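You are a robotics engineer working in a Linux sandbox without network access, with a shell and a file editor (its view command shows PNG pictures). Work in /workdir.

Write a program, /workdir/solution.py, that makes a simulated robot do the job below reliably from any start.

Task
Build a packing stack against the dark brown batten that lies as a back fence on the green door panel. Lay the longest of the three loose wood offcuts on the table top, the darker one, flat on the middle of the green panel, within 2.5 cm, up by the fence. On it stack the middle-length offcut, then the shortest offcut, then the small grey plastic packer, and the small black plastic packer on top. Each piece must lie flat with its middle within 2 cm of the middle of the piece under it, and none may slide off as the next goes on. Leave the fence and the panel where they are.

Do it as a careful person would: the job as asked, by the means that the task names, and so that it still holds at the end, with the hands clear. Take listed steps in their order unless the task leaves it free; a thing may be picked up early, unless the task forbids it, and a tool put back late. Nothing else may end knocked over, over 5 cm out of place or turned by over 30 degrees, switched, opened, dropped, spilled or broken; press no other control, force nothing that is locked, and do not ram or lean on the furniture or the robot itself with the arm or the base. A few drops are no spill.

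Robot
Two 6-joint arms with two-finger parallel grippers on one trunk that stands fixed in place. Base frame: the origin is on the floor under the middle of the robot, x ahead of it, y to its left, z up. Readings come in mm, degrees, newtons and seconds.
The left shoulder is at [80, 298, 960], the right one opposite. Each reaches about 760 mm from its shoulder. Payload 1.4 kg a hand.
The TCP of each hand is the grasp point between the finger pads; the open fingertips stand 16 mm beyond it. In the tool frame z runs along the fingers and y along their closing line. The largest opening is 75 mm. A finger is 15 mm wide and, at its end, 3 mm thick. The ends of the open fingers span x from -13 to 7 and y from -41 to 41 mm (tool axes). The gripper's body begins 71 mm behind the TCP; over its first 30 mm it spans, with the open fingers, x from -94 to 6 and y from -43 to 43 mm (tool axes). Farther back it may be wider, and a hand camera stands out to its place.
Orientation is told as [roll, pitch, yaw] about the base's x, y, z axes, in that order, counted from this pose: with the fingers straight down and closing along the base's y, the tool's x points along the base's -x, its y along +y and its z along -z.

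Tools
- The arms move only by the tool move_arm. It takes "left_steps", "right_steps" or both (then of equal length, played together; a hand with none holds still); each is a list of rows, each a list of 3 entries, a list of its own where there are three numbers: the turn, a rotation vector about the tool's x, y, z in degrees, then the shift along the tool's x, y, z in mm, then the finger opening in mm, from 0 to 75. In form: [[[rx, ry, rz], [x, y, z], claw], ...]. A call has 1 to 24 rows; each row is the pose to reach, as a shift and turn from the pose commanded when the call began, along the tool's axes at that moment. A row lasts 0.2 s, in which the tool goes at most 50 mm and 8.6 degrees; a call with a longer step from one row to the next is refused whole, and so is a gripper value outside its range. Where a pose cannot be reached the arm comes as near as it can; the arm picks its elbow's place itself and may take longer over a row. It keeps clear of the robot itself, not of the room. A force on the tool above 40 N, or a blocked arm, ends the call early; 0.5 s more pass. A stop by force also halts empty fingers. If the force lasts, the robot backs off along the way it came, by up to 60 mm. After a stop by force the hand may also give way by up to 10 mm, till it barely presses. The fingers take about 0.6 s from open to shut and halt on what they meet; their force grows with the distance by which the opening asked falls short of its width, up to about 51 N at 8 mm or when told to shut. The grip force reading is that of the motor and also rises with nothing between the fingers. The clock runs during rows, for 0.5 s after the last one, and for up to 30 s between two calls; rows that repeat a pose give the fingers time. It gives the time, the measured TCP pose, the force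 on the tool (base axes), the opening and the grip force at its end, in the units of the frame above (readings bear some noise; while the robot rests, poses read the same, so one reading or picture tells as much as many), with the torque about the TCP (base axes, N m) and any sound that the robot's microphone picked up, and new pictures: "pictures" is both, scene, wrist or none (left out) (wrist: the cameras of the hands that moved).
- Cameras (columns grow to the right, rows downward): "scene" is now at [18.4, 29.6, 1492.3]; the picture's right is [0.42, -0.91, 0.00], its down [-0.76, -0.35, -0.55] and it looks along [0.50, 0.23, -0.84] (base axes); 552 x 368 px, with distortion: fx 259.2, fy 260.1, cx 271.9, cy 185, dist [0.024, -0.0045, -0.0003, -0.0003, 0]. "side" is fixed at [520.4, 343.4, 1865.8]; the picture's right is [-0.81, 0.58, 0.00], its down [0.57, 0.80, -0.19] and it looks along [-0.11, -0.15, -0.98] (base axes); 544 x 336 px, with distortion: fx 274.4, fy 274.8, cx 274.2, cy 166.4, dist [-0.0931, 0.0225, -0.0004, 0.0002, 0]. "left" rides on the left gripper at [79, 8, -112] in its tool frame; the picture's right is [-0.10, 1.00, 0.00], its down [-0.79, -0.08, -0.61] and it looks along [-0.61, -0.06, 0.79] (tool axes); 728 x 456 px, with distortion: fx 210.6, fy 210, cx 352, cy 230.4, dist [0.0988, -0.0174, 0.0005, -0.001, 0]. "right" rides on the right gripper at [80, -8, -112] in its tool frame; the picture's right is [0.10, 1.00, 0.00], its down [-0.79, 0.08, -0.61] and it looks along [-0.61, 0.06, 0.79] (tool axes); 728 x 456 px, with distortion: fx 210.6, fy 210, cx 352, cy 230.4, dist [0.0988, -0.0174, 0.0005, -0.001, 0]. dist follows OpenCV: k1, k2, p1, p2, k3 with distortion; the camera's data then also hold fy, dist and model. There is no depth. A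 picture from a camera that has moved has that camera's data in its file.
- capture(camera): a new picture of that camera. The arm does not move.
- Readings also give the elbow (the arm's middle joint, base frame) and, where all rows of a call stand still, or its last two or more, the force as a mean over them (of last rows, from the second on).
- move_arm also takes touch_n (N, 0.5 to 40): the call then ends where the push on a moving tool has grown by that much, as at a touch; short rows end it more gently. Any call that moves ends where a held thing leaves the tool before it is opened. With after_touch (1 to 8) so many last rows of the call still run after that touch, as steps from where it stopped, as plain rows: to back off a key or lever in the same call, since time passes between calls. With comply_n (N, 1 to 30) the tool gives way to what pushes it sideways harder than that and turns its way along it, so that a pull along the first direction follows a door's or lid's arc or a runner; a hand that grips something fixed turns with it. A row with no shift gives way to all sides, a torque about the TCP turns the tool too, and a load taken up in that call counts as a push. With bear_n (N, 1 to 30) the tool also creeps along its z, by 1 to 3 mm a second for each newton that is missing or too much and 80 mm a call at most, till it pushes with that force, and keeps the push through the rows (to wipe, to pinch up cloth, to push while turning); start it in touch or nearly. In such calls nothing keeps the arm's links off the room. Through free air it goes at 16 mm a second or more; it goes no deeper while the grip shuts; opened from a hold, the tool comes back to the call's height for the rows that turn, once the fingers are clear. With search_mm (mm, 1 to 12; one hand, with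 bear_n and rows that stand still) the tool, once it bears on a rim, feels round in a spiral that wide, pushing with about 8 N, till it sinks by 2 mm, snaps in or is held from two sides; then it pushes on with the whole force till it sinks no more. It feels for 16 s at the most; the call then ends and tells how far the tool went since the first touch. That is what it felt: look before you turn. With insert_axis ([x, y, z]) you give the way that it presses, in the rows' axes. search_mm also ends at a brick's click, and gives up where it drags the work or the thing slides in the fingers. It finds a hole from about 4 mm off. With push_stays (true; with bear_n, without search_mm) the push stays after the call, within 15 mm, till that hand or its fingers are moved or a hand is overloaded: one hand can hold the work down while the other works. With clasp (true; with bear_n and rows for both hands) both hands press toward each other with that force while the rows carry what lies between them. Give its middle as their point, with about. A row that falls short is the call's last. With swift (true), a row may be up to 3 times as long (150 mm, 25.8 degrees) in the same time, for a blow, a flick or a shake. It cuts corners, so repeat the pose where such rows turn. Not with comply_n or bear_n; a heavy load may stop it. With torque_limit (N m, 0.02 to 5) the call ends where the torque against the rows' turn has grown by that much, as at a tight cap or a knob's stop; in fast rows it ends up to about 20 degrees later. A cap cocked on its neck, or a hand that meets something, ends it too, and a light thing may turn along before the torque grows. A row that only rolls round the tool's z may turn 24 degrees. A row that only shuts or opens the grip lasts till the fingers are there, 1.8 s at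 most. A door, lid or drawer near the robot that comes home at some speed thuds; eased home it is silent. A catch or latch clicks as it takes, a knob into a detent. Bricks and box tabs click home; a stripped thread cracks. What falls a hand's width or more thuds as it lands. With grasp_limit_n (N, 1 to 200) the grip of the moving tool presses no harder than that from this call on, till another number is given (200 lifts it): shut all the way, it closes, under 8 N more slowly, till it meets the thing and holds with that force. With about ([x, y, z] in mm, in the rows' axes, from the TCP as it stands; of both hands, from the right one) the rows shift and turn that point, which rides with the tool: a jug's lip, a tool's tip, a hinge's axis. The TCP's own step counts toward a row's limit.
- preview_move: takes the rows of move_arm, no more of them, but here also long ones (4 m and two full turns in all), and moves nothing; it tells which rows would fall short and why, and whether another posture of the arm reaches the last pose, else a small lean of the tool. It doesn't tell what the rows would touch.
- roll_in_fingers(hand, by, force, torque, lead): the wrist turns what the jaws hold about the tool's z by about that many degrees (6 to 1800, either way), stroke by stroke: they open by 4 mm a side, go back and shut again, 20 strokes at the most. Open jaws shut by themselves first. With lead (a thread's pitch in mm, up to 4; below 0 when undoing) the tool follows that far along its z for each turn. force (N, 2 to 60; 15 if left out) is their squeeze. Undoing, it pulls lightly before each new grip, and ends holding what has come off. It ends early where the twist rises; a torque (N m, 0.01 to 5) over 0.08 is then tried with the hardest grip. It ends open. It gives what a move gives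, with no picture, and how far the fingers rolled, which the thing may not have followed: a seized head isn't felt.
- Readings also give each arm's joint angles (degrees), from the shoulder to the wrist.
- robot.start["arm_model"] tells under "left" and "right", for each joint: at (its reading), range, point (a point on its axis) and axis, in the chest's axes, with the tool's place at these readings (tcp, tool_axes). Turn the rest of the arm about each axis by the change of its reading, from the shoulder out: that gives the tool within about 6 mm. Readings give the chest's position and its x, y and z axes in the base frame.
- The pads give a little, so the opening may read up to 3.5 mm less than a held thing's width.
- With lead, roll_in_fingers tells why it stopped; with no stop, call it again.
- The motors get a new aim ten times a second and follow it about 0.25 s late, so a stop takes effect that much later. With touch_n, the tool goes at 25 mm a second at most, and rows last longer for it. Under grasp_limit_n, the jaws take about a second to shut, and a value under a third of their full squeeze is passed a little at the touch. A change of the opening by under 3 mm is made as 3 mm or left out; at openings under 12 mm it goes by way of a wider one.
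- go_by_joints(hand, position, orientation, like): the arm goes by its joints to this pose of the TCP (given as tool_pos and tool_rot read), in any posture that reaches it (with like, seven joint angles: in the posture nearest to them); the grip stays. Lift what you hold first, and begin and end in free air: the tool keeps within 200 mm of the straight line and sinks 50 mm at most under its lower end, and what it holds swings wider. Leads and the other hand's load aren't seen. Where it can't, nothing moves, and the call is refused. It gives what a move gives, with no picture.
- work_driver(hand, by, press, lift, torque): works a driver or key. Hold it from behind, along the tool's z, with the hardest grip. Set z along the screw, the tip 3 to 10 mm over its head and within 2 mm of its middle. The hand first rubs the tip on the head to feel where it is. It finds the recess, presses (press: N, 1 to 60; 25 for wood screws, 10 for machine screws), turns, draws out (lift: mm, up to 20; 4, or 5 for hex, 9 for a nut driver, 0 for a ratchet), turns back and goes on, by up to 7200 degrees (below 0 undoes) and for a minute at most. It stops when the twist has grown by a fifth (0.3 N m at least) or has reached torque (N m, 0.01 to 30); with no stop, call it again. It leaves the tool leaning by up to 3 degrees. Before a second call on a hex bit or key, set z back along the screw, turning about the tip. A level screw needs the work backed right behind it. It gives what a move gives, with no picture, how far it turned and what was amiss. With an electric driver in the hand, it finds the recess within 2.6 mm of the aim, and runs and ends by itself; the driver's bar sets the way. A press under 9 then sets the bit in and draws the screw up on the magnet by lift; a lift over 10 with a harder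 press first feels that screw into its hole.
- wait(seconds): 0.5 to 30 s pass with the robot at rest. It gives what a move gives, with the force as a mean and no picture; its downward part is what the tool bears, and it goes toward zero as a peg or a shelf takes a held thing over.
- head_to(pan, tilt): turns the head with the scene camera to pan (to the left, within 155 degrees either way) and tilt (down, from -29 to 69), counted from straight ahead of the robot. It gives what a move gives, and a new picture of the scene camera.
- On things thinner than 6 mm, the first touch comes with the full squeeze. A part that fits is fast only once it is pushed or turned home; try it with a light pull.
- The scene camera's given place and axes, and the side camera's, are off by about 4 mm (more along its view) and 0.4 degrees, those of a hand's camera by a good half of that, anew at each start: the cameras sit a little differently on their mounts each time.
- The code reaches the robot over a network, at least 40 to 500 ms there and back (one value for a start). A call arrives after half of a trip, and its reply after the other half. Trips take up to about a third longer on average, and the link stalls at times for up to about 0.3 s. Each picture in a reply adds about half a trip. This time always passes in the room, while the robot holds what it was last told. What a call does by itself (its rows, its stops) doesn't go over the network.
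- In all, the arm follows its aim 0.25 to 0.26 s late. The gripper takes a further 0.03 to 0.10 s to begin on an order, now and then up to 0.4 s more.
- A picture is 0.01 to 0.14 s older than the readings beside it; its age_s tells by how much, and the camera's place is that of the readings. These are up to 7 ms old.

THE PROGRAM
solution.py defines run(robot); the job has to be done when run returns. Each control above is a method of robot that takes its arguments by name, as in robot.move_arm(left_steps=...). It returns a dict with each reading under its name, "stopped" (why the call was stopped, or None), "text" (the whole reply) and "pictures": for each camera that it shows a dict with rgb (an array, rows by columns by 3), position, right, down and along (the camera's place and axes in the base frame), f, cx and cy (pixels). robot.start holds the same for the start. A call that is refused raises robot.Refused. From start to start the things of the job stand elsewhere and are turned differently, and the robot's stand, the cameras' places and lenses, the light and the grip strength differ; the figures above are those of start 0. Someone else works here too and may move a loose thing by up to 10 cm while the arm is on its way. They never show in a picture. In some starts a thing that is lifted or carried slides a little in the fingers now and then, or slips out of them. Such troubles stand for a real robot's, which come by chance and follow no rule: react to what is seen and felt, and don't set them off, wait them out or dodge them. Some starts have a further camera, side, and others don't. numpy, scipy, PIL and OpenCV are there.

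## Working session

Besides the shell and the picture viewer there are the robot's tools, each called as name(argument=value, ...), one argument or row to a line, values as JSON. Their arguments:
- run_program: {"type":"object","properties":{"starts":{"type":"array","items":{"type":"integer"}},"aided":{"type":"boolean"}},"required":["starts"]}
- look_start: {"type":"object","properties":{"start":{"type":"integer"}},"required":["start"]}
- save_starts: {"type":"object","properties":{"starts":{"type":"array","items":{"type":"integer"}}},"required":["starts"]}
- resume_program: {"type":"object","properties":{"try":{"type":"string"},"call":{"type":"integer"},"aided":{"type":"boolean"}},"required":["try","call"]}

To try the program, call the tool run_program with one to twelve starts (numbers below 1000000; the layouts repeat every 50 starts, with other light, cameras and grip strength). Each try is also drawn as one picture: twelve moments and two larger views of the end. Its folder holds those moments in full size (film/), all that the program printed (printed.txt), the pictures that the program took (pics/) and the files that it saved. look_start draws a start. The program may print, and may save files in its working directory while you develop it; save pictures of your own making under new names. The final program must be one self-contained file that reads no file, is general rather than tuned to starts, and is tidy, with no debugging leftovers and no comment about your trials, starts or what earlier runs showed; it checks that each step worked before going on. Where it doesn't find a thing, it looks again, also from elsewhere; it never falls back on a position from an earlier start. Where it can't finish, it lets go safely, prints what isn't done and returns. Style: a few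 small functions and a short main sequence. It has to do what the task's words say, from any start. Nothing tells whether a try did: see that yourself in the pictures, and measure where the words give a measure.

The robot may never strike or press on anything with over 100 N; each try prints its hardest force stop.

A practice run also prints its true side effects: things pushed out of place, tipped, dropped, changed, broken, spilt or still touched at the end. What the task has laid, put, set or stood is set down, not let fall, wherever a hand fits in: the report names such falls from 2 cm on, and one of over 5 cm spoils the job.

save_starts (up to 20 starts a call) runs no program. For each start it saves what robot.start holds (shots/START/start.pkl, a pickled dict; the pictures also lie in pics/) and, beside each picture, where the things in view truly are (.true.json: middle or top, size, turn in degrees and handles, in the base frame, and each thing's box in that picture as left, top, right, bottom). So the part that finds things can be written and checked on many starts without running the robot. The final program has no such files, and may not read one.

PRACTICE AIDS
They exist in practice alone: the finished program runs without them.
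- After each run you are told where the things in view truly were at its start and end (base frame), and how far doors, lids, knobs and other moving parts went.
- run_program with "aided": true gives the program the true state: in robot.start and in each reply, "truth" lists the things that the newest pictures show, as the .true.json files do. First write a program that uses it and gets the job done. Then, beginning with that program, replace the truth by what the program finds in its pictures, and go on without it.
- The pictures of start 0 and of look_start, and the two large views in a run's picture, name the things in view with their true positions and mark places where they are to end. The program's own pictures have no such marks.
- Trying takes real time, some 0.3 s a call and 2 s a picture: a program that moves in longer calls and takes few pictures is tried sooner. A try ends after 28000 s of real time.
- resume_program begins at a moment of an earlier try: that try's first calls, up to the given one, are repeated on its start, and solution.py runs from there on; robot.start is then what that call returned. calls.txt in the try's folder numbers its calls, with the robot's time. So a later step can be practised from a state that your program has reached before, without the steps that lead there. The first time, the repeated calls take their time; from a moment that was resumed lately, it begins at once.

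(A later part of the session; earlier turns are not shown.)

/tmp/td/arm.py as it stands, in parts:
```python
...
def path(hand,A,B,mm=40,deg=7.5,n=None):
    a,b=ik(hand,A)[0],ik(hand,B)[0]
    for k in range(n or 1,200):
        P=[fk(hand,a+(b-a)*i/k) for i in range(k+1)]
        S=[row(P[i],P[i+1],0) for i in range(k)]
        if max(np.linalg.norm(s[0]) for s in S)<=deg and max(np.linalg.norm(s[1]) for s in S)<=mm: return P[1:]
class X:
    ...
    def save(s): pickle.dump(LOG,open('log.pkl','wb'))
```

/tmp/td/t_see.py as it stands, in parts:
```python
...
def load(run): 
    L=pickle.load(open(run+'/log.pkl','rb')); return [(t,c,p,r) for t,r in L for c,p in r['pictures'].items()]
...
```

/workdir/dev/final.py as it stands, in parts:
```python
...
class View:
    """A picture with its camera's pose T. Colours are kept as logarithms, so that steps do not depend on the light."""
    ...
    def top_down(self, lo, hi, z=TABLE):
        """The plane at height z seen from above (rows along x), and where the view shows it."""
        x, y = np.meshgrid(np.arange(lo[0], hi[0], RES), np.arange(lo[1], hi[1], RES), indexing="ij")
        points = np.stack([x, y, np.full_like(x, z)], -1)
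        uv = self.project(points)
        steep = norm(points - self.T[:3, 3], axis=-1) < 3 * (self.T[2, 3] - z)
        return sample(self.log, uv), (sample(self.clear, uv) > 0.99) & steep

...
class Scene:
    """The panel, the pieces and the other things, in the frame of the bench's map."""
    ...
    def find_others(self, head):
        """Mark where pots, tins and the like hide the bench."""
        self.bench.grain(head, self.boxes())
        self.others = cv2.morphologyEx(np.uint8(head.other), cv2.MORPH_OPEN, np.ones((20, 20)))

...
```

```bash
cd /workdir/dev; cat see.py
```

```text
"""Stack three wood offcuts and two plastic packers on the green panel, up by its fence.

The head and hand cameras survey the bench: every thing is found by fitting a box to its edges and colour. The arms'
readings are some millimetres and degrees off, so each hand picture is matched to a map of the bench's grain, which
tells where the hand truly is. A piece goes to the stack at once, by way of a free spot, or after being slid into
reach. After a slip, a miss or a piece that has moved, the bench is surveyed anew and the job goes on from there.

Lengths are in mm and angles in degrees; poses are 4 x 4 matrices in the base frame, or arrays of them.
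"""
import copy
from collections import Counter, namedtuple

import cv2
import numpy as np
from numpy.linalg import inv, norm
from scipy.ndimage import map_coordinates, maximum_filter1d, uniform_filter1d
from scipy.optimize import linprog
from scipy.spatial.transform import Rotation as Rot

Kind = namedtuple("Kind", "size tint")  # tint: lightness, redness and greenness against the bench's wood
Move = namedtuple("Move", "cost hand grip end")  # end: where a slide ends, or None to pick the piece up

TABLE, BENCH = 800.0, (650, 1250)  # the bench top's height and size
PANEL, FENCE, FENCE_Y = (296, 176, 16), (300, 42, 35), 61  # two sizes, and the fence's place across the panel
PACKER = Kind((74, 36, 10), (-.35, -.14, -.21))
KINDS = {
    "long offcut": Kind((200, 42, 19), (-.35, .14, .11)),
    "middle offcut": Kind((170, 42, 19), (-.06, .04, .05)),
    "short offcut": Kind((140, 42, 19), (.34, .01, -.02)),
    "grey packer": PACKER,
    "black packer": PACKER,
    "block": Kind((102, 68, 30), (.22, .05, .11)),  # a sanding block, which is only to be kept clear of
}
ORDER = list(KINDS)[:5]
ON_EDGE = {name: name + " on edge" for name in ORDER[:3]}
KINDS |= {ON_EDGE[name]: Kind(tuple(KINDS[name].size[k] for k in (0, 2, 1)), KINDS[name].tint) for name in ON_EDGE}
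SURE = dict.fromkeys(KINDS, 0.75) | {"block": 0.55}  # the likeness from which a thing counts as found
RNG = np.random.default_rng(0)


class Trouble(Exception):
    """A step did not go as meant; the job goes on from a fresh look."""


# ---- Geometry ----

def frame(shift=(0, 0, 0), turn=(0, 0, 0)):
    """A pose from a shift and a rotation vector; both may be arrays of them."""
    shift, turn = np.broadcast_arrays(np.asarray(shift, float), np.asarray(turn, float))
    T = np.zeros(shift.shape[:-1] + (4, 4))
    T[..., :3, :3] = Rot.from_rotvec(turn.reshape(-1, 3), degrees=True).as_matrix().reshape(shift.shape + (3,))
    T[..., :3, 3], T[..., 3, 3] = shift, 1
    return T


def turn(axis, angle):
    return frame(turn=np.multiply.outer(angle, np.eye(3)[axis]))


def raised(T, height):
    return frame(np.multiply.outer(height, [0, 0, 1])) @ T


def apply(T, points):
    shift = T[..., None, :3, 3] if T.ndim > 2 else T[:3, 3]
    return np.asarray(points, float) @ np.swapaxes(T[..., :3, :3], -1, -2) + shift


def heading(T):
    return np.degrees(np.arctan2(T[1, 0], T[0, 0]))


def rotation_vector(T):
    return Rot.from_matrix(T[:3, :3]).as_rotvec(degrees=True)


def apart(A, B):
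    """Distance and angle between two poses."""
    D = inv(A) @ B
    return norm(D[:3, 3]), norm(rotation_vector(D))


def between(A, B, mm):
    """Poses on the straight way from A to B, close enough together for one row each."""
    D = inv(A) @ B
    steps = int(max(np.divide(apart(A, B), [mm, min(mm / 4, 8)]))) + 1
    t = np.arange(1, steps + 1)[:, None] / steps
    return list(A @ frame(t * D[:3, 3], t * rotation_vector(D)))


def outline(size, count=24, inset=0.04):
    """Points along the twelve edges of a box: (edge, point, xyz)."""
    corners = np.array([[a, b, c] for a in (-.5, .5) for b in (-.5, .5) for c in (-.5, .5)]) * size
    pairs = [(i, j) for i in range(8) for j in range(i) if i ^ j in (1, 2, 4)]
    t = np.linspace(inset, 1 - inset, count)[:, None]
    return np.array([corners[i] + t * (corners[j] - corners[i]) for i, j in pairs])


def hidden(points, eye, boxes):
    """Which points have one of the boxes, given as (pose, size), between them and the eye."""
    out = np.zeros(points.shape[:-1], bool)
    for T, size in boxes:
        a, e, half = apply(inv(T), points), apply(inv(T), eye), np.array(size) / 2 - 0.3
        near, far = np.sort([(half - a) / (e - a + 1e-9), (-half - a) / (e - a + 1e-9)], axis=0)
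        out |= np.maximum(near.max(-1), 0) < np.minimum(far.min(-1), 1)
    return out


def climb(score, spread, n=240, rounds=10):
    """Maximise a vectorised score around zero by the cross-entropy method."""
    mean, cov = np.zeros(len(spread)), np.diag(np.square(spread, dtype=float))
    best = mean
    for _ in range(rounds):
        x = RNG.multivariate_normal(mean, cov, n)
        x[0] = best
        s = score(x)
        elite = x[np.argsort(-s)[:n // 12]]
        best, step, mean = elite[0], elite - mean, elite.mean(0)
        cov = 0.25 * cov + 0.52 * np.cov(elite.T) + 0.23 * step.T @ step / len(elite)
    return best, s.max()


# ---- Seeing ----

RES, RIM = 2.0, 30  # mm per cell of the maps, and the cells that pad the map of the grain
TINT = np.float32([[1 / 3, 1, 0], [1 / 3, -1, 1], [1 / 3, 0, -1]])  # from log RGB to a tint
PANEL_PARTS = [(frame(), PANEL), (frame([0, FENCE_Y, (PANEL[2] + FENCE[2]) / 2]), FENCE)]


class View:
    """A picture with its camera's pose T. Colours are kept as logarithms, so that steps do not depend on the light."""

    def __init__(self, picture):
        self.T = frame(picture["position"])
        self.T[:3, :3] = Rot.from_matrix(np.transpose([picture[k] for k in ("right", "down", "along")])).as_matrix()
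        self.f = np.array([picture["f"], picture.get("fy", picture["f"])])
        self.c = np.array([picture["cx"], picture["cy"]])
        self.dist = np.array(picture.get("dist", np.zeros(5)), float)
        self.rgb = np.ascontiguousarray(picture["rgb"])
        self.log = np.log(cv2.GaussianBlur(self.rgb.astype(np.float32), (0, 0), 0.7) + 12)
        self.clear = np.pad(np.ones(np.subtract(self.rgb.shape[:2], 4), np.float32), 2)
        self.placed = True  # whether T can be trusted
        self.wood = self.other = None  # the bench's colour, and where other things hide the bench

    def project(self, points):
        q = (points - self.T[:3, 3]) @ self.T[:3, :3]
        x, y = (q[..., k] / np.maximum(q[..., 2], 1e-3) for k in (0, 1))
        r = np.minimum(x * x + y * y, 3.5)
        k1, k2, p1, p2, k3 = self.dist
        g = 1 + r * (k1 + r * (k2 + r * k3))
        uv = np.stack([x * g + 2 * p1 * x * y + p2 * (r + 2 * x * x),
                       y * g + p1 * (r + 2 * y * y) + 2 * p2 * x * y], -1)
        return np.where(r[..., None] < 3.5, uv * self.f + self.c, -99).astype(np.float32)

    def colours(self, points):
        return sample(self.log, self.project(points))

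    def shows(self, points, boxes):
        """Which points are in the picture with neither the hand nor one of the boxes before them."""
        return (sample(self.clear, self.project(points)) > 0.99) & ~hidden(points, self.T[:3, 3], boxes)

    def top_down(self, lo, hi, z=TABLE):
        """The plane at height z seen from above (rows along x), and where the view shows it."""
        x, y = np.meshgrid(np.arange(lo[0], hi[0], RES), np.arange(lo[1], hi[1], RES), indexing="ij")
        points = np.stack([x, y, np.full_like(x, z)], -1)
        uv = self.project(points)
        steep = norm(points - self.T[:3, 3], axis=-1) < 3 * (self.T[2, 3] - z)
        return sample(self.log, uv), (sample(self.clear, uv) > 0.99) & steep

    def mask(self, points):
        """Mark the silhouette of some points as not clear."""
        uv = self.project(points).reshape(-1, 2)
        uv = uv[uv[:, 0] != -99]
        if len(uv) > 2:
            hull = cv2.convexHull(np.rint(uv).astype(np.int32))
            cv2.fillConvexPoly(self.clear, hull, 0)
            cv2.polylines(self.clear, [hull], True, 0, 6)


def sample(image, uv):
    """An image's values at an array of pixel places."""
    values = cv2.remap(image, uv.reshape(-1, uv.shape[-2], 2), None, cv2.INTER_LINEAR, borderMode=cv2.BORDER_REPLICATE)
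    return values.reshape(uv.shape[:-1] + image.shape[2:])


def mask_boxes(view, boxes):
    """A copy of the view in which the boxes' silhouettes are marked as not clear."""
    view = copy.copy(view)
    view.clear = view.clear.copy()
    for T, size in boxes:
        view.mask(apply(T, outline(size)))
    return view


def mask_hand(view, tool, opening):
    """Mark the gripper's own fingers and body in a hand camera's view."""
    for side in (1, -1):
        tip = outline((14, 6, 1)) + [-1, side * (opening / 2 + 3), 15]
        root = outline((55, 26, 1)) + [-17, side * (opening / 2 + 12), -62]
        view.mask(apply(tool, [tip, root]))
    view.mask(apply(tool, outline((104, 100, 45)) + [-42, 0, -82]))
    view.mask(apply(tool, outline((70, 70, 90)) + [-40, 0, -135]))


def edge_score(view, edges, weight):
    """Strength of the picture's steps across projected edges (candidate, edge, point, xyz), edge by edge."""
    uv = view.project(edges)
    along = np.gradient(uv, axis=-2)
    normal = along[..., ::-1] * np.float32([1, -1]) / (norm(along, axis=-1, keepdims=True) + 1e-6)
    step = (sample(view.log, uv + normal) - sample(view.log, uv - normal)) * weight[..., None]
    parts = step.reshape(step.shape[:-2] + (2, -1, 3)).sum(-2)
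    count = weight.reshape(len(weight), 2, -1).sum(-1)
    size = norm(parts, axis=-1) / (count + 1)
    return (np.log1p(size / 0.06) * count).sum(-1) / (weight.sum(-1) + 1e-6)


def align(views, T, model, spread, solids=(), axes=(0, 1, 5)):
    """Move a set of edges along the given axes of its frame (0-2 shift, 3-5 turn) till they lie on the pictures'."""
    terms, points = [], apply(T, model)
    for view in views:
        seen = view.shows(points, solids)
        length = (norm(np.diff(view.project(points), axis=1), axis=-1) * (seen[:, 1:] & seen[:, :-1])).sum(1)
        keep = (seen.sum(1) > 5) & (length > 4)
        if keep.any():
            terms.append((view, model[keep], np.float32(seen[keep]), np.sqrt(length[keep])))
    if not terms:
        return T

    def poses(x):
        step = np.zeros((len(x), 6))
        step[:, axes] = x
        return T @ frame(step[:, :3], step[:, 3:])

    def score(x):
        P = poses(x)
        total = sum(edge_score(view, apply(P, edges.reshape(-1, 3)).reshape((len(x),) + edges.shape), seen) @ weight
                    for view, edges, seen, weight in terms)
        return total / sum(term[3].sum() for term in terms) - 0.002 * ((x / spread) ** 2).sum(1)

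    return poses(climb(score, spread)[0][None])[0]


def fit(views, T, parts, spread, others=(), axes=(0, 1, 5)):
    """Fit a thing made of boxes to the pictures, first roughly, then finely."""
    model = np.concatenate([apply(P, outline(size)) for P, size in parts])
    for scale in (1.0, 0.3):
        T = align(views, T, model, scale * np.array(spread), [(T @ P, s) for P, s in parts] + list(others), axes)
    return T


def find_panel(view):
    """The panel is the greenish patch that comes nearest to its size; its fence is the darker long side."""
    lo, bare = np.array([130.0, -700]), np.array([PANEL[1] - FENCE[1], PANEL[0]])
    image = view.top_down(lo, [1000, 700], TABLE + PANEL[2])[0]
    green, patches = cv2.blur(image[..., 1] - image[..., 0], (3, 3)), []
    for least in np.arange(-0.2, 0.3, 0.03):
        mask = cv2.morphologyEx(np.uint8(green > least), cv2.MORPH_OPEN, np.ones((9, 9)))
        for rim in cv2.findContours(mask, cv2.RETR_LIST, cv2.CHAIN_APPROX_SIMPLE)[0]:
            box = cv2.minAreaRect(np.float32(rim[:, 0, ::-1] * RES + lo))
            filled = cv2.contourArea(rim) * RES ** 2 / (np.prod(box[1]) + 1)
            patches.append((abs(np.sort(box[1]) / bare - 1).sum() + 2 - 2 * filled, box))
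    misfit, (middle, sides, angle) = min(patches, default=(np.inf, [0, 0, 0]))
    if misfit > 0.5:
        raise Trouble("the green panel is not in sight")
    angle += 90 * (sides[0] < sides[1])
    toward_fence = frame([0, (PANEL[1] - min(sides)) / 2, 0])
    guesses = [frame([*middle, TABLE + PANEL[2] / 2], [0, 0, angle + flip]) @ toward_fence for flip in (0, 180)]
    top = np.array([[x, FENCE_Y, PANEL[2] / 2 + FENCE[2]] for x in range(-130, 131, 10)])
    T = min(guesses, key=lambda G: np.median(view.colours(apply(G, top)[None]).mean(-1)))
    return fit([view], T, PANEL_PARTS, [5, 5, 2])


def find_bench(view, panel):
    """The bench top's far left corner, where the wood gives way to the two walls."""
    def drop(profile, first):
        return first + np.argmax(np.convolve(profile, np.repeat([-1, 1], 15), "same")[first:-30])

    lo = panel[:2, 3] - [60, 500]
    image = view.top_down(lo, lo + [800, 1400])[0]
    warm = image[..., 0] - image[..., 2]
    left = drop(np.median(warm[:120], axis=0), 350)
    return lo + RES * np.array([drop(np.percentile(warm[:, max(left - 380, 0):left - 220], 70, axis=1), 140), left])


class Bench:
    """The bench top: its bounds, and a map of its grain by which the hands' pictures are placed."""

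    def __init__(self, head, panel):
        self.hi = find_bench(head, panel)
        self.lo = self.hi - BENCH
        self.warmth = self.lightness = self.colour = self.map = self.mapped = None
        self.total = self.weight = 0

    def grain(self, view, boxes):
        """The fine pattern of the bare wood in a view, from above, and where there is such wood."""
        image, shown = mask_boxes(view, boxes).top_down(self.lo, self.hi)
        warm = cv2.blur(image[..., 0] - image[..., 2], (3, 3))
        if shown.sum() > 1000:
            self.warmth = np.percentile(warm[shown], 75)
            self.lightness, self.colour = np.median(image[shown]), np.median(image[shown], axis=0)
        wood = np.uint8((warm > 0.6 * self.warmth) & (image.mean(-1) > self.lightness - 0.8))
        wood = cv2.erode(cv2.morphologyEx(wood, cv2.MORPH_CLOSE, np.ones((17, 17))), np.ones((3, 3)))
        wood = np.float32(wood * shown)
        view.wood, view.other = self.colour, shown & (wood == 0)
        pattern = np.dstack([image.mean(-1), 1.5 * (image[..., 0] - image[..., 2])]) * wood[..., None]
        fine, broad = (cv2.GaussianBlur(pattern, (0, 0), s) / (cv2.GaussianBlur(wood, (0, 0), s)[..., None] + 1e-3)
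                       for s in (0.9, 4))
        grain = np.tanh((fine - broad) * wood[..., None] / 0.04)
        return (cv2.copyMakeBorder(a, RIM, RIM, RIM, RIM, cv2.BORDER_CONSTANT) for a in (grain, wood))

    def learn(self, view, boxes):
        """Blend a placed view into the map; the nearer a spot was seen, the more it counts."""
        grain, wood = self.grain(view, boxes)
        x, y = np.indices(wood.shape) * RES + (self.lo - RIM * RES - view.T[:2, 3])[:, None, None]
        weight = np.float32(wood * 500 ** 2 / (x * x + y * y + (view.T[2, 3] - TABLE) ** 2))
        self.total, self.weight = self.total + grain * weight[..., None], self.weight + weight
        self.map, self.mapped = self.total / (self.weight[..., None] + 1e-3), self.weight > 0

    def shows_bare(self, view, box, boxes):
        """How well the map matches the view where a box would hide the bench: 0 if a thing is really there."""
        grain, wood = self.grain(view, boxes)
        where = (wood > 0) & self.mapped & ~np.pad(mask_boxes(view, [box]).top_down(self.lo, self.hi)[1], RIM)
        a, b = grain[where], self.map[where]
        return max((a * b).sum() / (np.sqrt((a * a).sum() * (b * b).sum()) + 3), 0)

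    def register(self, view, boxes, pivot, reach, spread):
        """Correct a view's pose so that patches of its grain, sought within a reach, match the map. Gives the match."""
        grain, wood = self.grain(view, boxes)
        h, g = 14, 14 + reach
        cells = g + h * np.argwhere(cv2.blur(wood * self.mapped, (2 * h, 2 * h))[g:-g:h, g:-g:h] > 0.45)
        if len(cells) < 12:
            return 0.0
        pairs = [(self.map[i - g:i + g, j - g:j + g], grain[i - h:i + h, j - h:j + h]) for i, j in cells]
        match = [cv2.matchTemplate(area, patch, cv2.TM_CCOEFF_NORMED) for area, patch in pairs]
        match = np.array([cv2.resize(m, (49, 49), interpolation=cv2.INTER_CUBIC) for m in match]).clip(0) ** 2
        points = np.c_[self.lo + RES * (cells - RIM - 0.5), np.full(len(cells), TABLE)]

        def change(x):
            return frame(pivot) @ frame(x[:3], x[3:]) @ frame(-pivot)

        def drift(x):
            eye, ends = apply(change(x), view.T[:3, 3]), apply(change(x), points)
            return (eye + (ends - eye) * (TABLE - eye[2]) / (ends - eye)[:, 2:] - points)[:, :2] / RES

        slope = np.array([drift(0.1 * e) * 10 for e in np.eye(6)])

        def score(x):
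            rows, cols = np.einsum("ck,kpa->acp", x, slope) * 49 / (2 * reach + 1) + 24
            index = np.broadcast_to(np.arange(len(cells)), rows.shape)
            return map_coordinates(match, [index, rows, cols], order=1).sum(1) - 0.05 * ((x / spread) ** 2).sum(1)

        best, top = climb(score, spread, 60 * reach + 120, 12)
        view.T = change(best) @ view.T
        return top / len(cells)


def tint_match(view, colours, kind):
    """How well colours from a view, taken against the bench's own, suit a kind of thing: 0 to 1."""
    spread = np.float32([0.6 if kind is PACKER else 0.3, 0.09, 0.1])
    off = ((colours - view.wood) @ TINT - np.float32(kind.tint)) / spread
    return np.exp(-0.5 * (off * off).sum(-1))


def rim_score(maps, length, width):
    """For each cell of some top-down images, how plainly the four sides of a rectangle around it show."""
    sums, counts = np.zeros((2, 2) + maps[0][1].shape, np.float32)
    for image, shown in maps:
        shown = cv2.erode(shown, np.ones((3, 3)))
        for k, (dx, dy, window) in enumerate([(0, 1, (length // 3 | 1, 1)), (1, 0, (1, width - 3))]):
            step = cv2.blur(cv2.Sobel(image, -1, dx, dy, ksize=1) * shown[..., None], window)
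            sums[k] += np.log1p(np.sqrt((step * step) @ np.ones(3, np.float32)) / 0.06)
            counts[k] += cv2.blur(shown, window)
    along, across = (sums + 0.1) / (counts + 0.3)
    along = cv2.dilate(along, np.ones((2, 1)))
    along = (along + np.roll(along, length // 3, 1) + np.roll(along, -(length // 3), 1)) / 3
    sides = np.roll(along, width // 2, 0) * np.roll(along, -width // 2, 0)
    return (sides * np.roll(across, length // 2, 1) * np.roll(across, -length // 2, 1)) ** 0.25


def scan(views, kind, level, lo, hi):
    """Score every place and yaw of a thing's top face by its edges and colour; gives each place's best of both."""
    maps = [view.top_down(lo, hi, level + kind.size[2]) for view in views]
    rows, cols = maps[0][1].shape
    side = int(np.hypot(rows, cols))
    length, width = (2 * int(round(s / RES / 2)) for s in kind.size[:2])
    tint = sum(tint_match(view, image, kind) * shown for view, (image, shown) in zip(views, maps))
    tint = tint / (sum(shown for _, shown in maps) + 1e-3)
    yaws, scores = np.arange(0, 180, 5), []
    for yaw in yaws:
        M = cv2.getRotationMatrix2D((cols / 2, rows / 2), 90 - yaw, 1)
        M[:, 2] += (side - cols) / 2, (side - rows) / 2
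        score = rim_score([[cv2.warpAffine(np.float32(a), M, (side, side)) for a in m] for m in maps], length, width)
        score *= cv2.blur(cv2.warpAffine(np.float32(tint), M, (side, side)), (length - 3, width - 3))
        scores.append(cv2.warpAffine(score, M, (cols, rows), flags=cv2.WARP_INVERSE_MAP | cv2.INTER_LINEAR))
    return yaws[np.argmax(scores, 0)], np.max(scores, 0)


def candidates(views, kind, level, lo, hi, others):
    """The three likeliest rough poses of a thing lying on the given level between lo and hi."""
    pad = int(kind.size[0] / 2 / RES) + 5
    scanned = scan([mask_boxes(view, others) for view in views], kind, level, lo - RES * pad, hi + RES * pad)
    yaw, score = (a[pad:-pad, pad:-pad].copy() for a in scanned)
    for _ in range(3):
        i, j = np.unravel_index(score.argmax(), score.shape)
        yield frame([*(lo + RES * np.array([i, j])), level + kind.size[2] / 2], [0, 0, yaw[i, j]])
        cv2.circle(score, (int(j), int(i)), 9, 0, -1)


def likeness(views, T, kind, others):
    """How surely a thing lies at a pose: all four edges of its top have to show, round a face of its colour."""
    edges = outline(kind.size)
    edges = apply(T, edges[edges[:, :, 2].min(1) > 0])
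    face = apply(T, [[[x, y, 0.5] for x in np.linspace(-0.44, 0.44, 16) for y in (-0.33, 0.33)]] * np.array(kind.size))
    sums, counts = np.zeros((2, 5))
    for view in views:
        edge_seen, face_seen = (np.float32(view.shows(points, others)) for points in (edges, face))
        tint = (tint_match(view, view.colours(face), kind) * face_seen).sum() / (face_seen.sum() + 1e-6)
        weights = (200 / norm(T[:3, 3] - view.T[:3, 3])) ** 0.5 * np.r_[edge_seen.mean(1), face_seen.mean()]
        sums, counts = sums + np.r_[edge_score(view, edges[None], edge_seen)[0], tint] * weights, counts + weights
    values = (sums + [0.05, 0.05, 0.05, 0.05, 0]) / (counts + 0.05)
    return values[:4].prod() ** 0.25 * values[4] ** 0.5


def fit_piece(views, T, kind, others, spread=(3, 2, 2), axes=(0, 1, 5)):
    """A piece's fitted pose, and its likeness there."""
    T = fit(views, T, [(frame(), kind.size)], spread, others, axes)
    return T, likeness(views, T, kind, others)
```

```bash
cd /workdir/dev; cat move.py; cat tail.py; cat mk.sh fin.sh; cat t_far.py; cat replay.py; ls ../runs; ls ../runs/028* | head -30
```

```text
# ---- The arms ----

SHOULDER = {"left": np.array([60.0, 300, 960]), "right": np.array([60.0, -300, 960])}
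UPPER, FORE, WRIST, HAND, OFFSET, KINK = 264.0, 252.3, 74.0, 166.3, 44.0, 13.7  # the links; the forearm's kink
LOWER_STOPS, UPPER_STOPS = np.array([[-140, -85, 14, -85, -86, -117], [140, 115, 155, 87, 86, 117]])
FRICTION = np.array([0.12, 0.7, 0.35, 0.15, 0.15, 0.15])  # by how much each joint has to be led before it moves
FINGER_EDGES = [((-6.5, 37.5, 11.5), (-25.5, 37.5, -10.5)),  # edges of an open finger that its camera sees
                ((3.5, 43.3, 11.5), (3.5, 45.7, -4.5)),
                ((3.5, 46.5, -7.5), (3.5, 56, -31.5))]


def joints(side, T, least_bend=0):
    """Azimuth, shoulder, elbow bend, wrist pitch, swing and roll for tool poses; out of reach the bend is the least."""
    c = T[..., :3, 3] - OFFSET * T[..., :3, 0] - HAND * T[..., :3, 2] - SHOULDER[side]
    azimuth = np.arctan2(c[..., 1], c[..., 0])
    local = turn(2, -np.degrees(azimuth)) @ T
    lean, swing = np.arctan2(local[..., 0, 2], -local[..., 2, 2]), np.arcsin(local[..., 1, 2].clip(-1, 1))
    out, up = np.hypot(c[..., 0], c[..., 1]) - 20 - WRIST * np.sin(lean), c[..., 2] + WRIST * np.cos(lean)
    stretch = (out ** 2 + up ** 2 - UPPER ** 2 - FORE ** 2) / (2 * UPPER * FORE)
    bend = np.arccos(stretch.clip(-1, np.cos(np.radians(least_bend))))
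    shoulder = np.arctan2(out, up) - np.arctan2(FORE * np.sin(bend), UPPER + FORE * np.cos(bend))
    pitch = np.pi - lean - shoulder - bend - np.radians(KINK)
    local = turn(1, np.degrees(lean)) @ local
    roll = np.arctan2(local[..., 0, 1], -local[..., 0, 0])
    return np.degrees(np.stack([azimuth, shoulder, bend, pitch, swing, roll], -1))


def tool_at(side, q):
    """Tool poses for joint angles."""
    azimuth, shoulder, bend, pitch, swing, roll = np.moveaxis(np.asarray(q, float), -1, 0)
    T = frame(SHOULDER[side]) @ turn(2, azimuth) @ frame([20, 0, 0]) @ turn(1, shoulder) @ frame([0, 0, UPPER])
    T = T @ turn(1, bend) @ frame([0, 0, FORE]) @ turn(1, pitch + KINK) @ frame([0, 0, WRIST])
    return T @ turn(0, -swing) @ turn(2, roll) @ frame([OFFSET, 0, HAND])


def within_stops(side, T):
    return tool_at(side, joints(side, T, LOWER_STOPS[2]).clip(LOWER_STOPS, UPPER_STOPS))


def within_reach(side, T):
    """Tool poses, leaned outward about their TCP where the arm falls short of them otherwise."""
    for _ in range(30):
        q = joints(side, T)
        short = (q[..., 2] < LOWER_STOPS[2] + 6) | (q[..., 3] > UPPER_STOPS[3] - 2)
        if not short.any():
            break
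        pivot = frame(T[..., :3, 3]) @ turn(2, q[..., 0])
        T = pivot @ turn(1, -1.0 * short) @ inv(pivot) @ T
    return within_stops(side, T)


class Hand:
    """One arm. It trails its command, and its reading is off its true pose by a bend of the wrist and a shift."""

    def __init__(self, robot, side):
        self.robot, self.side, self.opening = robot, side, 75
        self.outward = np.sign(SHOULDER[side][1])
        self.bend, self.shift = np.zeros((2, 3))
        self.read(robot.start)
        self.command = self.reading
        self.given_eye = self.eye = inv(self.reading) @ View(robot.start["pictures"][side]).T  # the camera on the tool

    def read(self, reply):
        angles = Rot.from_euler("xyz", reply[self.side + "_tool_rot"], degrees=True)
        self.reading = frame(reply[self.side + "_tool_pos"], angles.as_rotvec(degrees=True)) @ turn(1, 180)
        self.width = reply[self.side + "_gripper_width"]

    def from_wrist(self, T):
        return turn(2, joints(self.side, T)[..., 5]) @ frame([OFFSET, 0, HAND])

    def corrected(self, T, sign):
        """The true pose for a reading (sign 1), or the reading to expect at a true pose (sign -1)."""
        tool = self.from_wrist(T)
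        return frame(sign * self.shift) @ T @ inv(tool) @ frame(turn=sign * self.bend) @ tool

    @property
    def pose(self):
        return self.corrected(self.reading, 1)

    @pose.setter
    def pose(self, true):
        tool = self.from_wrist(self.reading)
        self.bend = rotation_vector(tool @ inv(self.reading) @ true @ inv(tool))
        self.shift = self.shift + (true - self.pose)[:3, 3]

    @property
    def reach(self):
        return norm(self.reading[:2, 3] - SHOULDER[self.side][:2])

    @property
    def bears(self):
        """Whether the tool stays farther above its command than friction explains."""
        return (self.reading - self.command)[2, 3] > 6 + self.reach / 55

    def send(self, commands, mm=25):
        """Run through commanded poses, as far as they can be reached, at so many mm a row."""
        way = [self.command]
        for T in commands:
            way += between(way[-1], within_stops(self.side, T), mm)
        for first in range(1, len(way), 24):
            part = np.array(way[first:first + 24])
            rows = [[rotation_vector(D).tolist(), D[:3, 3].tolist(), float(self.opening)]
                    for D in inv(self.command) @ part]
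            reply = self.robot.move_arm(**{self.side + "_steps": rows})
            self.read(reply)
            self.command = part[-1]
            if reply["stopped"] or "out of reach" in reply["text"]:
                self.command = self.reading
                raise Trouble(f"the {self.side} arm: {reply['stopped'] or 'out of reach'}")

    def nudge(self, goal, mm):
        """Go straight to a reading nearby. Each joint is led by what it trails, or by its friction if it turns back."""
        now, goal = joints(self.side, np.array([self.reading, goal]))
        lead, way = joints(self.side, self.command) - now, goal - now
        lead += (FRICTION - np.sign(way) * lead).clip(0) * (way / 0.4).clip(-1, 1)
        self.send(tool_at(self.side, [now + lead, goal + lead]), mm)

    def settle(self, target, tolerance=2.0, tries=5, mm=12):
        """Nudge the tool till it is at the target or rests on something."""
        for _ in range(tries):
            goal = within_reach(self.side, target @ inv(self.pose) @ self.reading)
            distance, angle = apart(self.reading, goal)
            note('settle', (self.pose - target)[:3, 3], angle, 'lead', (self.command - self.reading)[:3, 3])  #dbg
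            blocked = apart(self.command, self.reading)[0] > 35 or self.bears and self.pose[2, 3] > target[2, 3]
            if blocked or max(distance, 1.5 * angle) < tolerance:
                break
            self.nudge(goal, mm)

    def relax(self):
        """Stop pushing on anything."""
        self.send([self.reading])

    def rise(self, height):
        self.nudge(within_reach(self.side, raised(self.reading, height)), 10)

    def set_opening(self, opening):
        self.opening = opening
        self.send([self.command] * 3)

    def picture(self):
        view = View(self.robot.capture(camera=self.side)["pictures"][self.side])
        self.reading = view.T @ inv(self.given_eye)
        view.T = self.pose @ self.eye
        mask_hand(view, self.pose, self.width)
        return view

    def calibrate(self, views):
        """Find where the camera truly sits on the hand from its views of the open fingers."""
        edges = np.array([np.linspace(a, b, 24) * [1, side, 1] for side in (1, -1) for a, b in FINGER_EDGES])
        views = [copy.copy(view) for view in views]
        for view in views:
            view.T, view.clear = self.eye, np.ones_like(view.clear)
        self.eye = inv(align(views, frame(), edges, [2.2, 2.0, 2.2], axes=(0, 1, 2))) @ self.eye
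        note('mount', (self.eye - self.given_eye)[:3, 3])  #dbg


import pickle as _pk, sys as _sys, traceback as _tb, time as _time
np.set_printoptions(precision=1, suppress=True, linewidth=200)
_LOG, _OUT, _SNAP, _T0 = [], [], [], _time.time()
_LIMIT = 7000
class _Stop(BaseException): pass
def note(*a):
    _OUT.append('[%d %.0f] ' % (len(_LOG), _Proxy.clock) + ' '.join('%.2f' % x if isinstance(x, (float, np.floating)) else str(x) for x in a))
    if _Proxy.echo: print(_OUT[-1])
class _Proxy:
    clock, echo = 0, False
    def __init__(s, robot): s._r, s.start, s.Refused = robot, robot.start, robot.Refused
    def __getattr__(s, n):
        def call(**k):
            if _time.time() - _T0 > _LIMIT or len(_LOG) > 900: raise _Stop()
            r = getattr(s._r, n)(**k)
            _Proxy.clock = r.get('clock', _Proxy.clock)
            c = dict(r); c['pictures'] = {a: dict(p, rgb=cv2.imencode('.png', p['rgb'])[1]) for a, p in r['pictures'].items()}
            _LOG.append((n, k, c))
            if r['stopped']: note('STOPPED', r['stopped'])
            return r
        return call
_place = Job.place
def _snap(job, hand, view):
    v = _place(job, hand, view)
    _SNAP.append(dict(call=len(_LOG), side=hand.side, T=v.T.copy(), pose=hand.pose, reading=hand.reading, eye=hand.eye, width=hand.width, wood=v.wood, png=cv2.imencode('.png', v.rgb)[1], f=v.f, c=v.c, dist=v.dist,
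                      panel=job.scene.panel, pieces=dict(job.scene.pieces), held=job.holder and (job.load, job.grip), truth=_LOG[-1][2].get('truth'), lo=job.scene.bench.lo))
    return v
Job.place = _snap
_first = Plan.first_move
_SCENES = []
def _keep(plan):
    sc = copy.copy(plan.scene); sc.pieces = dict(sc.pieces); sc.seen_in = {}; sc.bench = copy.copy(sc.bench)
    sc.bench.total = sc.bench.weight = None; sc.bench.map = np.float16(sc.bench.map)
    _SCENES.append(dict(call=len(_LOG), name=plan.name, scene=dict(vars(sc), bench=vars(sc.bench)), hands=[(h.side, h.bend, h.shift) for h in plan.hands]))
    return _first(plan)
Plan.first_move = _keep
_run = run
def run(robot):
    try: _run(_Proxy(robot))
    except BaseException: note(_tb.format_exc()); print(_tb.format_exc()[-200:])
    finally:
        note('real time', _time.time() - _T0)
        _pk.dump((robot.start, _LOG), open('log.pkl', 'wb')); _pk.dump(_SNAP, open('snap.pkl', 'wb')); _pk.dump(_SCENES, open('scenes.pkl', 'wb')); open('notes.txt', 'w').write('\n'.join(_OUT))
cd /workdir/dev && cat see.py move.py job.py tail.py > ../solution.py && cp ../solution.py sol.py
cd /workdir/dev && cat see.py move.py job.py | grep -v '#dbg$' > final.py
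import pickle,sys,sol
from sol import *
sol.note=lambda *a:None
def scene(run='024_start169'):
    d=pickle.load(open(f'/workdir/runs/{run}/scenes.pkl','rb'))[0]
    sc=Scene.__new__(Scene); vars(sc).update(d['scene']); b=Bench.__new__(Bench); vars(b).update(d['scene']['bench']); sc.bench=b
    sc.others=sc.others*0
    return sc
def hands(bend=(0,0,0),shift=(0,0,0)):
    H=[]
    for side in SHOULDER:
        h=Hand.__new__(Hand); h.side=side; h.bend=np.array(bend,float); h.shift=np.array(shift,float); H.append(h)
    return H
def stack(sc,x,y,yaw,n):
    sc.panel=frame([x,y,808],[0,0,yaw]); sc.pieces={}
    for name in ORDER[:n]: sc.pieces[name]=sc.goals(name)[0][0]
    sc.pieces[ORDER[n]]=frame([500,-300,800+KINDS[ORDER[n]].size[2]/2],[0,0,90])
if __name__=='__main__':
    sc=scene()
    import glob
    B=np.array([np.r_[h[1],h[2]] for f in glob.glob('/workdir/runs/024*/scenes.pkl') for d in pickle.load(open(f,'rb')) for h in d['hands']])
    print(B.mean(0),B.std(0))
    for x in (618,624,628,634,640):
      for n in range(5):
        stack(sc,x,33,-89,n); H=hands(B.mean(0)[:3],B.mean(0)[3:]); p=Plan(sc,H,ORDER[n],True,0)
        print(x,ORDER[n],[round(float((p.stacking(h,p.grips)[0]+p.prices).min()),1) for h in H],end=' | ')
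      print()
import sys,pickle,importlib,numpy as np,cv2,time
mod=importlib.import_module(sys.argv[1])
class End(BaseException): pass
for run in sys.argv[2:]:
    mod=importlib.reload(mod)
    start,log=pickle.load(open(f'/workdir/runs/{run}/log.pkl','rb'))
    class R:
        class Refused(Exception): pass
        i=0; worst=0
        def __init__(s): s.start=start
        def __getattr__(s,n):
            def call(**k):
                if R.i>=len(log): print('beyond log'); raise End
                name,kw,c=log[R.i]; R.i+=1
                if name!=n or set(kw)!=set(k): print('call',R.i,'differs',name,n,list(kw),list(k)); raise End
                for a in k:
                    if a.endswith('steps'):
                        if len(k[a])!=len(kw[a]): print('rows differ at',R.i); raise End
                        R.worst=max(R.worst,max(abs(np.r_[p[0],p[1],p[2]]-np.r_[q[0],q[1],q[2]]).max() for p,q in zip(k[a],kw[a])))
                return dict(c,pictures={a:dict(p,rgb=cv2.imdecode(p['rgb'],1)) for a,p in c['pictures'].items()})
            return call
    t=time.time()
    try: mod.run(R())
    except End: pass
    print(run,'calls',R.i,'of',len(log),'worst diff',R.worst,'%.0fs'%(time.time()-t),flush=True)
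003_start3
004_start0
004_start19
004_start3
004_start8
005_start1
005_start10
005_start13
005_start2
005_start20
005_start23
005_start31
005_start5
006_start19
006_start20
007_start2
007_start3
007_start8
008_start3
009_start3
009_start8
010_start8
011_start8
012_start19
012_start20
012_start3
012_start8
013_start0
013_start19
013_start20
013_start26
013_start3
013_start6
014_start1
014_start10
014_start11
014_start12
014_start13
014_start19
014_start2
014_start26
014_start4
014_start5
014_start7
014_start9
015_start14
015_start15
015_start16
015_start17
015_start18
015_start21
015_start22
015_start23
015_start24
015_start25
015_start27
015_start8
016_start28
016_start29
016_start30
016_start31
016_start32
016_start33
016_start34
016_start58
016_start69
016_start70
016_start76
016_start8
017_start51
017_start52
017_start53
017_start55
017_start57
017_start59
017_start64
017_start73
018_start51
018_start52
018_start54
018_start55
018_start57
018_start59
018_start61
018_start64
018_start66
018_start73
019_start51
020_start73
021_start100
021_start101
021_start102
021_start103
021_start104
021_start105
021_start106
021_start107
021_start108
021_start109
021_start110
021_start111
022_start107
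022_start112
022_start113
022_start114
022_start115
022_start116
022_start117
022_start118
022_start119
022_start120
022_start121
022_start122
023_start119
023_start120
023_start122
023_start123
023_start124
023_start125
023_start126
023_start127
023_start128
023_start129
023_start130
023_start131
024_start132
024_start133
024_start134
024_start150
024_start151
024_start152
024_start153
024_start154
024_start155
024_start156
024_start157
024_start169
025_start35
025_start36
025_start37
025_start38
025_start39
025_start40
025_start41
025_start42
025_start43
025_start44
025_start45
025_start46
027_start144
027_start194
027_start37
027_start44
027_start87
027_start94
028_start137
028_start244
028_start47
028_start48
028_start49
028_start85
028_start86
028_start88
028_start90
028_start91
028_start92
028_start95
../runs/028_start137:
calls.txt
film
film.png
pics
printed.txt
solution.py

../runs/028_start244:
calls.txt
film
film.png
pics
printed.txt
solution.py

../runs/028_start47:
calls.txt
film
film.png
pics
printed.txt
solution.py

../runs/028_start48:
calls.txt
film
film.png
pics
printed.txt
```

```bash
cd /workdir/runs; ls 025_start41 028_start91; cat 028_start91/printed.txt; ls 028_start91/pics | head -80; sed -n 150,200p 028_start91/calls.txt | cut -c1-220; ls ../shots | tr '\n' ' '
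```

```text
025_start41:
calls.txt
film
film.png
pics
printed.txt
solution.py

028_start91:
calls.txt
film
film.png
pics
printed.txt
solution.py
The stack is built.
000_left.json
000_left.png
000_right.json
000_right.png
000_scene.json
000_scene.png
000_side.json
000_side.png
007_scene.json
007_scene.png
009_left.json
009_left.png
012_left.json
012_left.png
018_right.json
018_right.png
020_right.json
020_right.png
026_left.json
026_left.png
028_left.json
028_left.png
032_left.json
032_left.png
038_left.json
038_left.png
042_left.json
042_left.png
048_left.json
048_left.png
057_left.json
057_left.png
062_left.json
062_left.png
067_left.json
067_left.png
074_left.json
074_left.png
083_left.json
083_left.png
087_left.json
087_left.png
091_left.json
091_left.png
098_left.json
098_left.png
102_left.json
102_left.png
104_left.json
104_left.png
109_left.json
109_left.png
116_left.json
116_left.png
120_left.json
120_left.png
126_left.json
126_left.png
137_left.json
137_left.png
140_left.json
140_left.png
143_left.json
143_left.png
147_left.json
147_left.png
153_left.json
153_left.png
156_left.json
156_left.png
160_left.json
160_left.png
168_left.json
168_left.png
174_right.json
174_right.png
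178_right.json
178_right.png
185_right.json
185_right.png
150 316.1 s capture
151 319.5 s move_arm
152 321.8 s move_arm
153 327.1 s move_arm
154 328.3 s move_arm
155 329.6 s move_arm
156 332.3 s move_arm
157 332.6 s capture
158 337.0 s move_arm
159 341.8 s move_arm
160 347.4 s move_arm
161 348.9 s move_arm
162 349.1 s capture
163 352.2 s move_arm
164 353.4 s move_arm
165 353.6 s capture
166 356.2 s move_arm
167 357.4 s move_arm
168 358.7 s move_arm
169 360.0 s move_arm
170 361.2 s move_arm
171 362.9 s move_arm
172 363.1 s capture
173 365.7 s move_arm
174 366.6 s move_arm
175 368.1 s move_arm
176 370.0 s move_arm
177 370.2 s capture
178 376.4 s move_arm
179 377.5 s move_arm
180 377.7 s capture
181 379.7 s move_arm
182 380.9 s move_arm
183 382.0 s move_arm
184 383.1 s move_arm
185 383.3 s capture
186 385.5 s move_arm
187 386.6 s move_arm
188 387.7 s move_arm
189 389.2 s move_arm
190 390.1 s move_arm
191 391.7 s move_arm
192 394.0 s move_arm
193 394.2 s capture
194 397.7 s move_arm
195 401.2 s move_arm
196 402.6 s head_to
197 407.6 s move_arm
198 407.8 s capture
199 411.4 s move_arm
200 411.6 s capture
0 1 10 11 12 13 14 15 16 17 18 19 2 20 21 22 23 24 25 26 27 28 29 3 30 31 32 33 34 37 4 5 6 7 8 9 
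```

View /workdir/runs/028_start91/film.png

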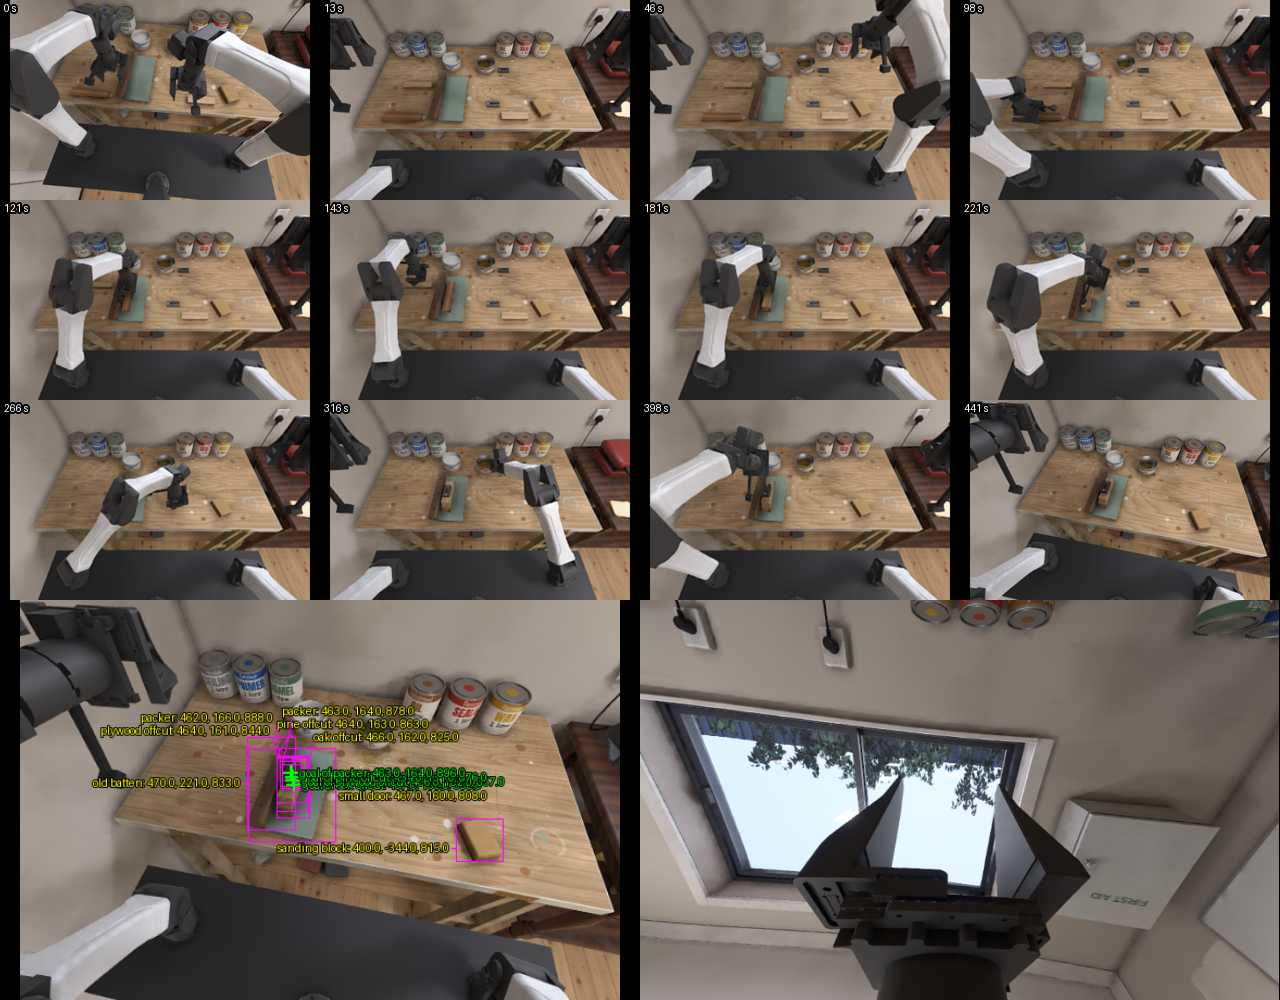

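```bash
cd /workdir/dev; export OMP_NUM_THREADS=1 OPENBLAS_NUM_THREADS=1; ls ../runs/028_start91/pics | tail -n +81 | grep png | tr '\n' ' '; cat ../runs/028_start91/pics/174_right.json; echo; cat > t_pot.py <<'E'
import json,sys,final as F
from final import *
from PIL import Image
def pic(run,name):
    d=json.load(open(f'/workdir/runs/{run}/pics/{name}.json')); d['rgb']=np.array(Image.open(f'/workdir/runs/{run}/pics/{name}.png').convert('RGB')); return d
if __name__=='__main__':
    run='028_start91'
    v=View(pic(run,'007_scene')); sc=Scene(v); sc.find_others(v)
    img,sh=v.top_down(sc.bench.lo,sc.bench.hi); img=np.uint8((np.exp(img)-12).clip(0,255))
    print(sc.bench.lo,sc.bench.hi)
    o=img.copy()
    cs=cv2.findContours(sc.others,cv2.RETR_LIST,cv2.CHAIN_APPROX_NONE)[0]
    o=cv2.resize(o,None,fx=2,fy=2,interpolation=cv2.INTER_CUBIC)
    for c in cs: cv2.polylines(o,[c*2],True,(255,0,255),1)
    Image.fromarray(o[::-1,::-1]).save('/workdir/v/a.png')
E
python3 t_pot.py
```

```text
191_left.png 194_left.png 202_left.png 207_left.png 211_left.png 216_left.png 224_left.png 228_scene.png 230_left.png 232_left.png 237_right.png 239_right.png {"position": [626.5, -253.2, 947.8], "right": [-0.6653, -0.0776, -0.7425], "down": [-0.5019, 0.7828, 0.3679], "along": [0.5526, 0.6175, -0.5598], "f": 210.6, "cx": 352.0, "cy": 230.4, "fy": 210.0, "dist": [0.0988, -0.0174, 0.0005, -0.001, 0], "model": "radial", "age_s": 0.039}
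[ 286.33627621 -620.04749974] [936.33627621 629.95250026]
```

View /workdir/v/a.png

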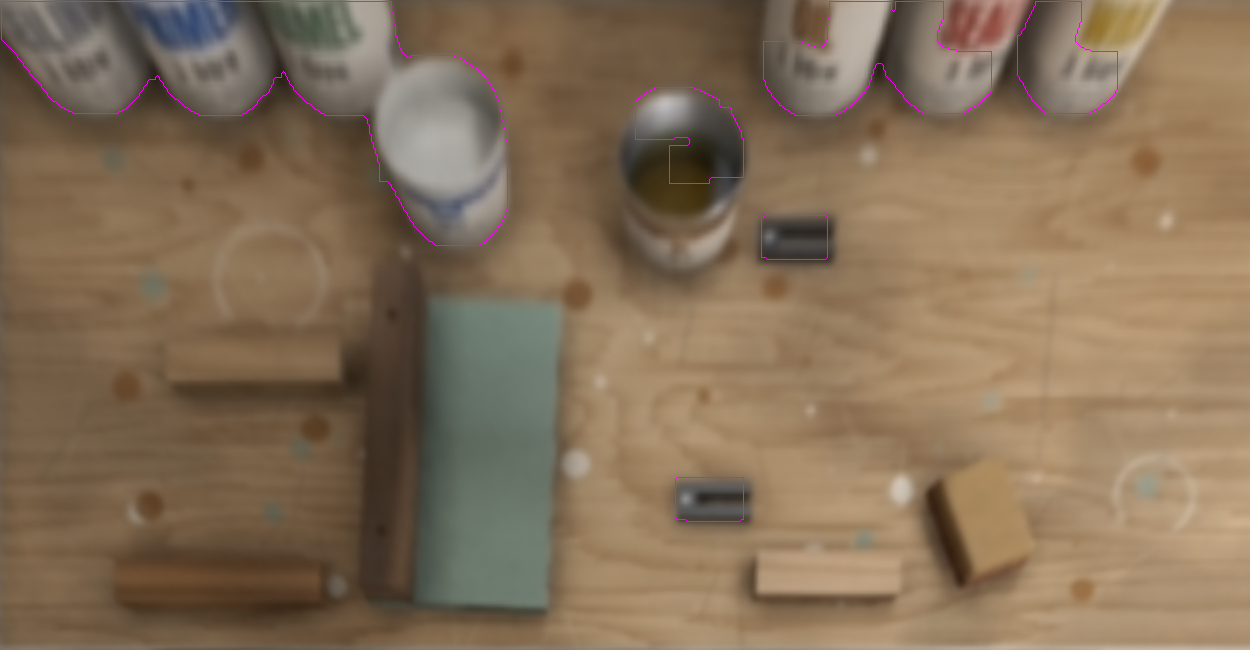

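```bash
cd /workdir/dev; export OMP_NUM_THREADS=1 OPENBLAS_NUM_THREADS=1; nproc; cat > t_pot2.py <<'E'
import glob,os,re,pickle
from t_pot import *
from multiprocessing import Pool
def first_views(run):
    names=sorted(os.path.basename(p)[:-4] for p in glob.glob(f'/workdir/runs/{run}/pics/*.png'))
    names=[n for n in names if not n.startswith('000')]
    return names[:5]
def work(run):
    n=first_views(run)
    if len(n)<5 or 'scene' not in n[0]: return None
    try:
        v=View(pic(run,n[0])); sc=Scene(v); sc.find_others(v)
    except Exception as e:
        print(run,e); return None
    return run,n,sc.panel,sc.bench.lo,sc.bench.hi
if __name__=='__main__':
    runs=[r for r in sorted(os.listdir('/workdir/runs')) if int(r[:3])>=21]
    with Pool(4) as p: R=[r for r in p.map(work,runs) if r]
    pickle.dump(R,open('pots.pkl','wb')); print(len(R), len({int(r[0].split('start')[1])%50 for r in R}))
E
time python3 t_pot2.py; cat ../shots/0/*scene*.true.json ../shots/0/pics/*scene*.true.json 2>/dev/null | head -c 1500
```

```text
1
78 50
{"time_s": 0.0, "things": [{"name": "oak offcut", "centre": [347.0, 446.0, 809.0], "size": [200.0, 42.0, 19.0], "yaw": -90.0, "tilt": 0, "foot_top_z": [800.0, 819.0], "box": [167, 163, 228, 197]}, {"name": "small door", "centre": [587.0, 223.0, 808.0], "size": [296.0, 176.0, 16.0], "yaw": -90.0, "tilt": 0, "foot_top_z": [800.0, 816.0], "box": [241, 128, 334, 186]}, {"name": "plywood offcut", "centre": [549.0, 542.0, 809.0], "size": [170.0, 42.0, 19.0], "yaw": -90.0, "tilt": 0, "foot_top_z": [800.0, 819.0], "box": [183, 118, 213, 136]}, {"name": "pine offcut", "centre": [479.0, -108.0, 809.0], "size": [140.0, 42.0, 19.0], "yaw": -90.0, "tilt": 0, "foot_top_z": [800.0, 819.0], "box": [394, 210, 405, 227]}, {"name": "packer", "centre": [542.0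, -142.0, 805.0], "size": [74.0, 36.0, 10.0], "yaw": -90.0, "tilt": 0, "foot_top_z": [800.0, 810.0], "box": [391, 197, 406, 208]}, {"name": "packer", "centre": [652.0, -86.0, 805.0], "size": [74.0, 36.0, 10.0], "yaw": -90.0, "tilt": 0, "foot_top_z": [800.0, 810.0]}, {"name": "sanding block", "centre": [450.0, -317.0, 815.0], "size": [102.0, 68.0, 30.0], "yaw": -160.0, "tilt": 0, "foot_top_z": [800.0, 830.0], "box": [435, 230, 477, 269]}, {"name": "old batten", "centre": [648.0, 223.0, 833.0], "size": [300.0, 42.0, 35.0], "yaw": -90.0, "tilt": 0, "foot_top_z": [816.0, 851.0], "box": [256, 114, 340, 154]}]}
real	0m12.736s
user	0m22.813s
sys	0m1.949s
```

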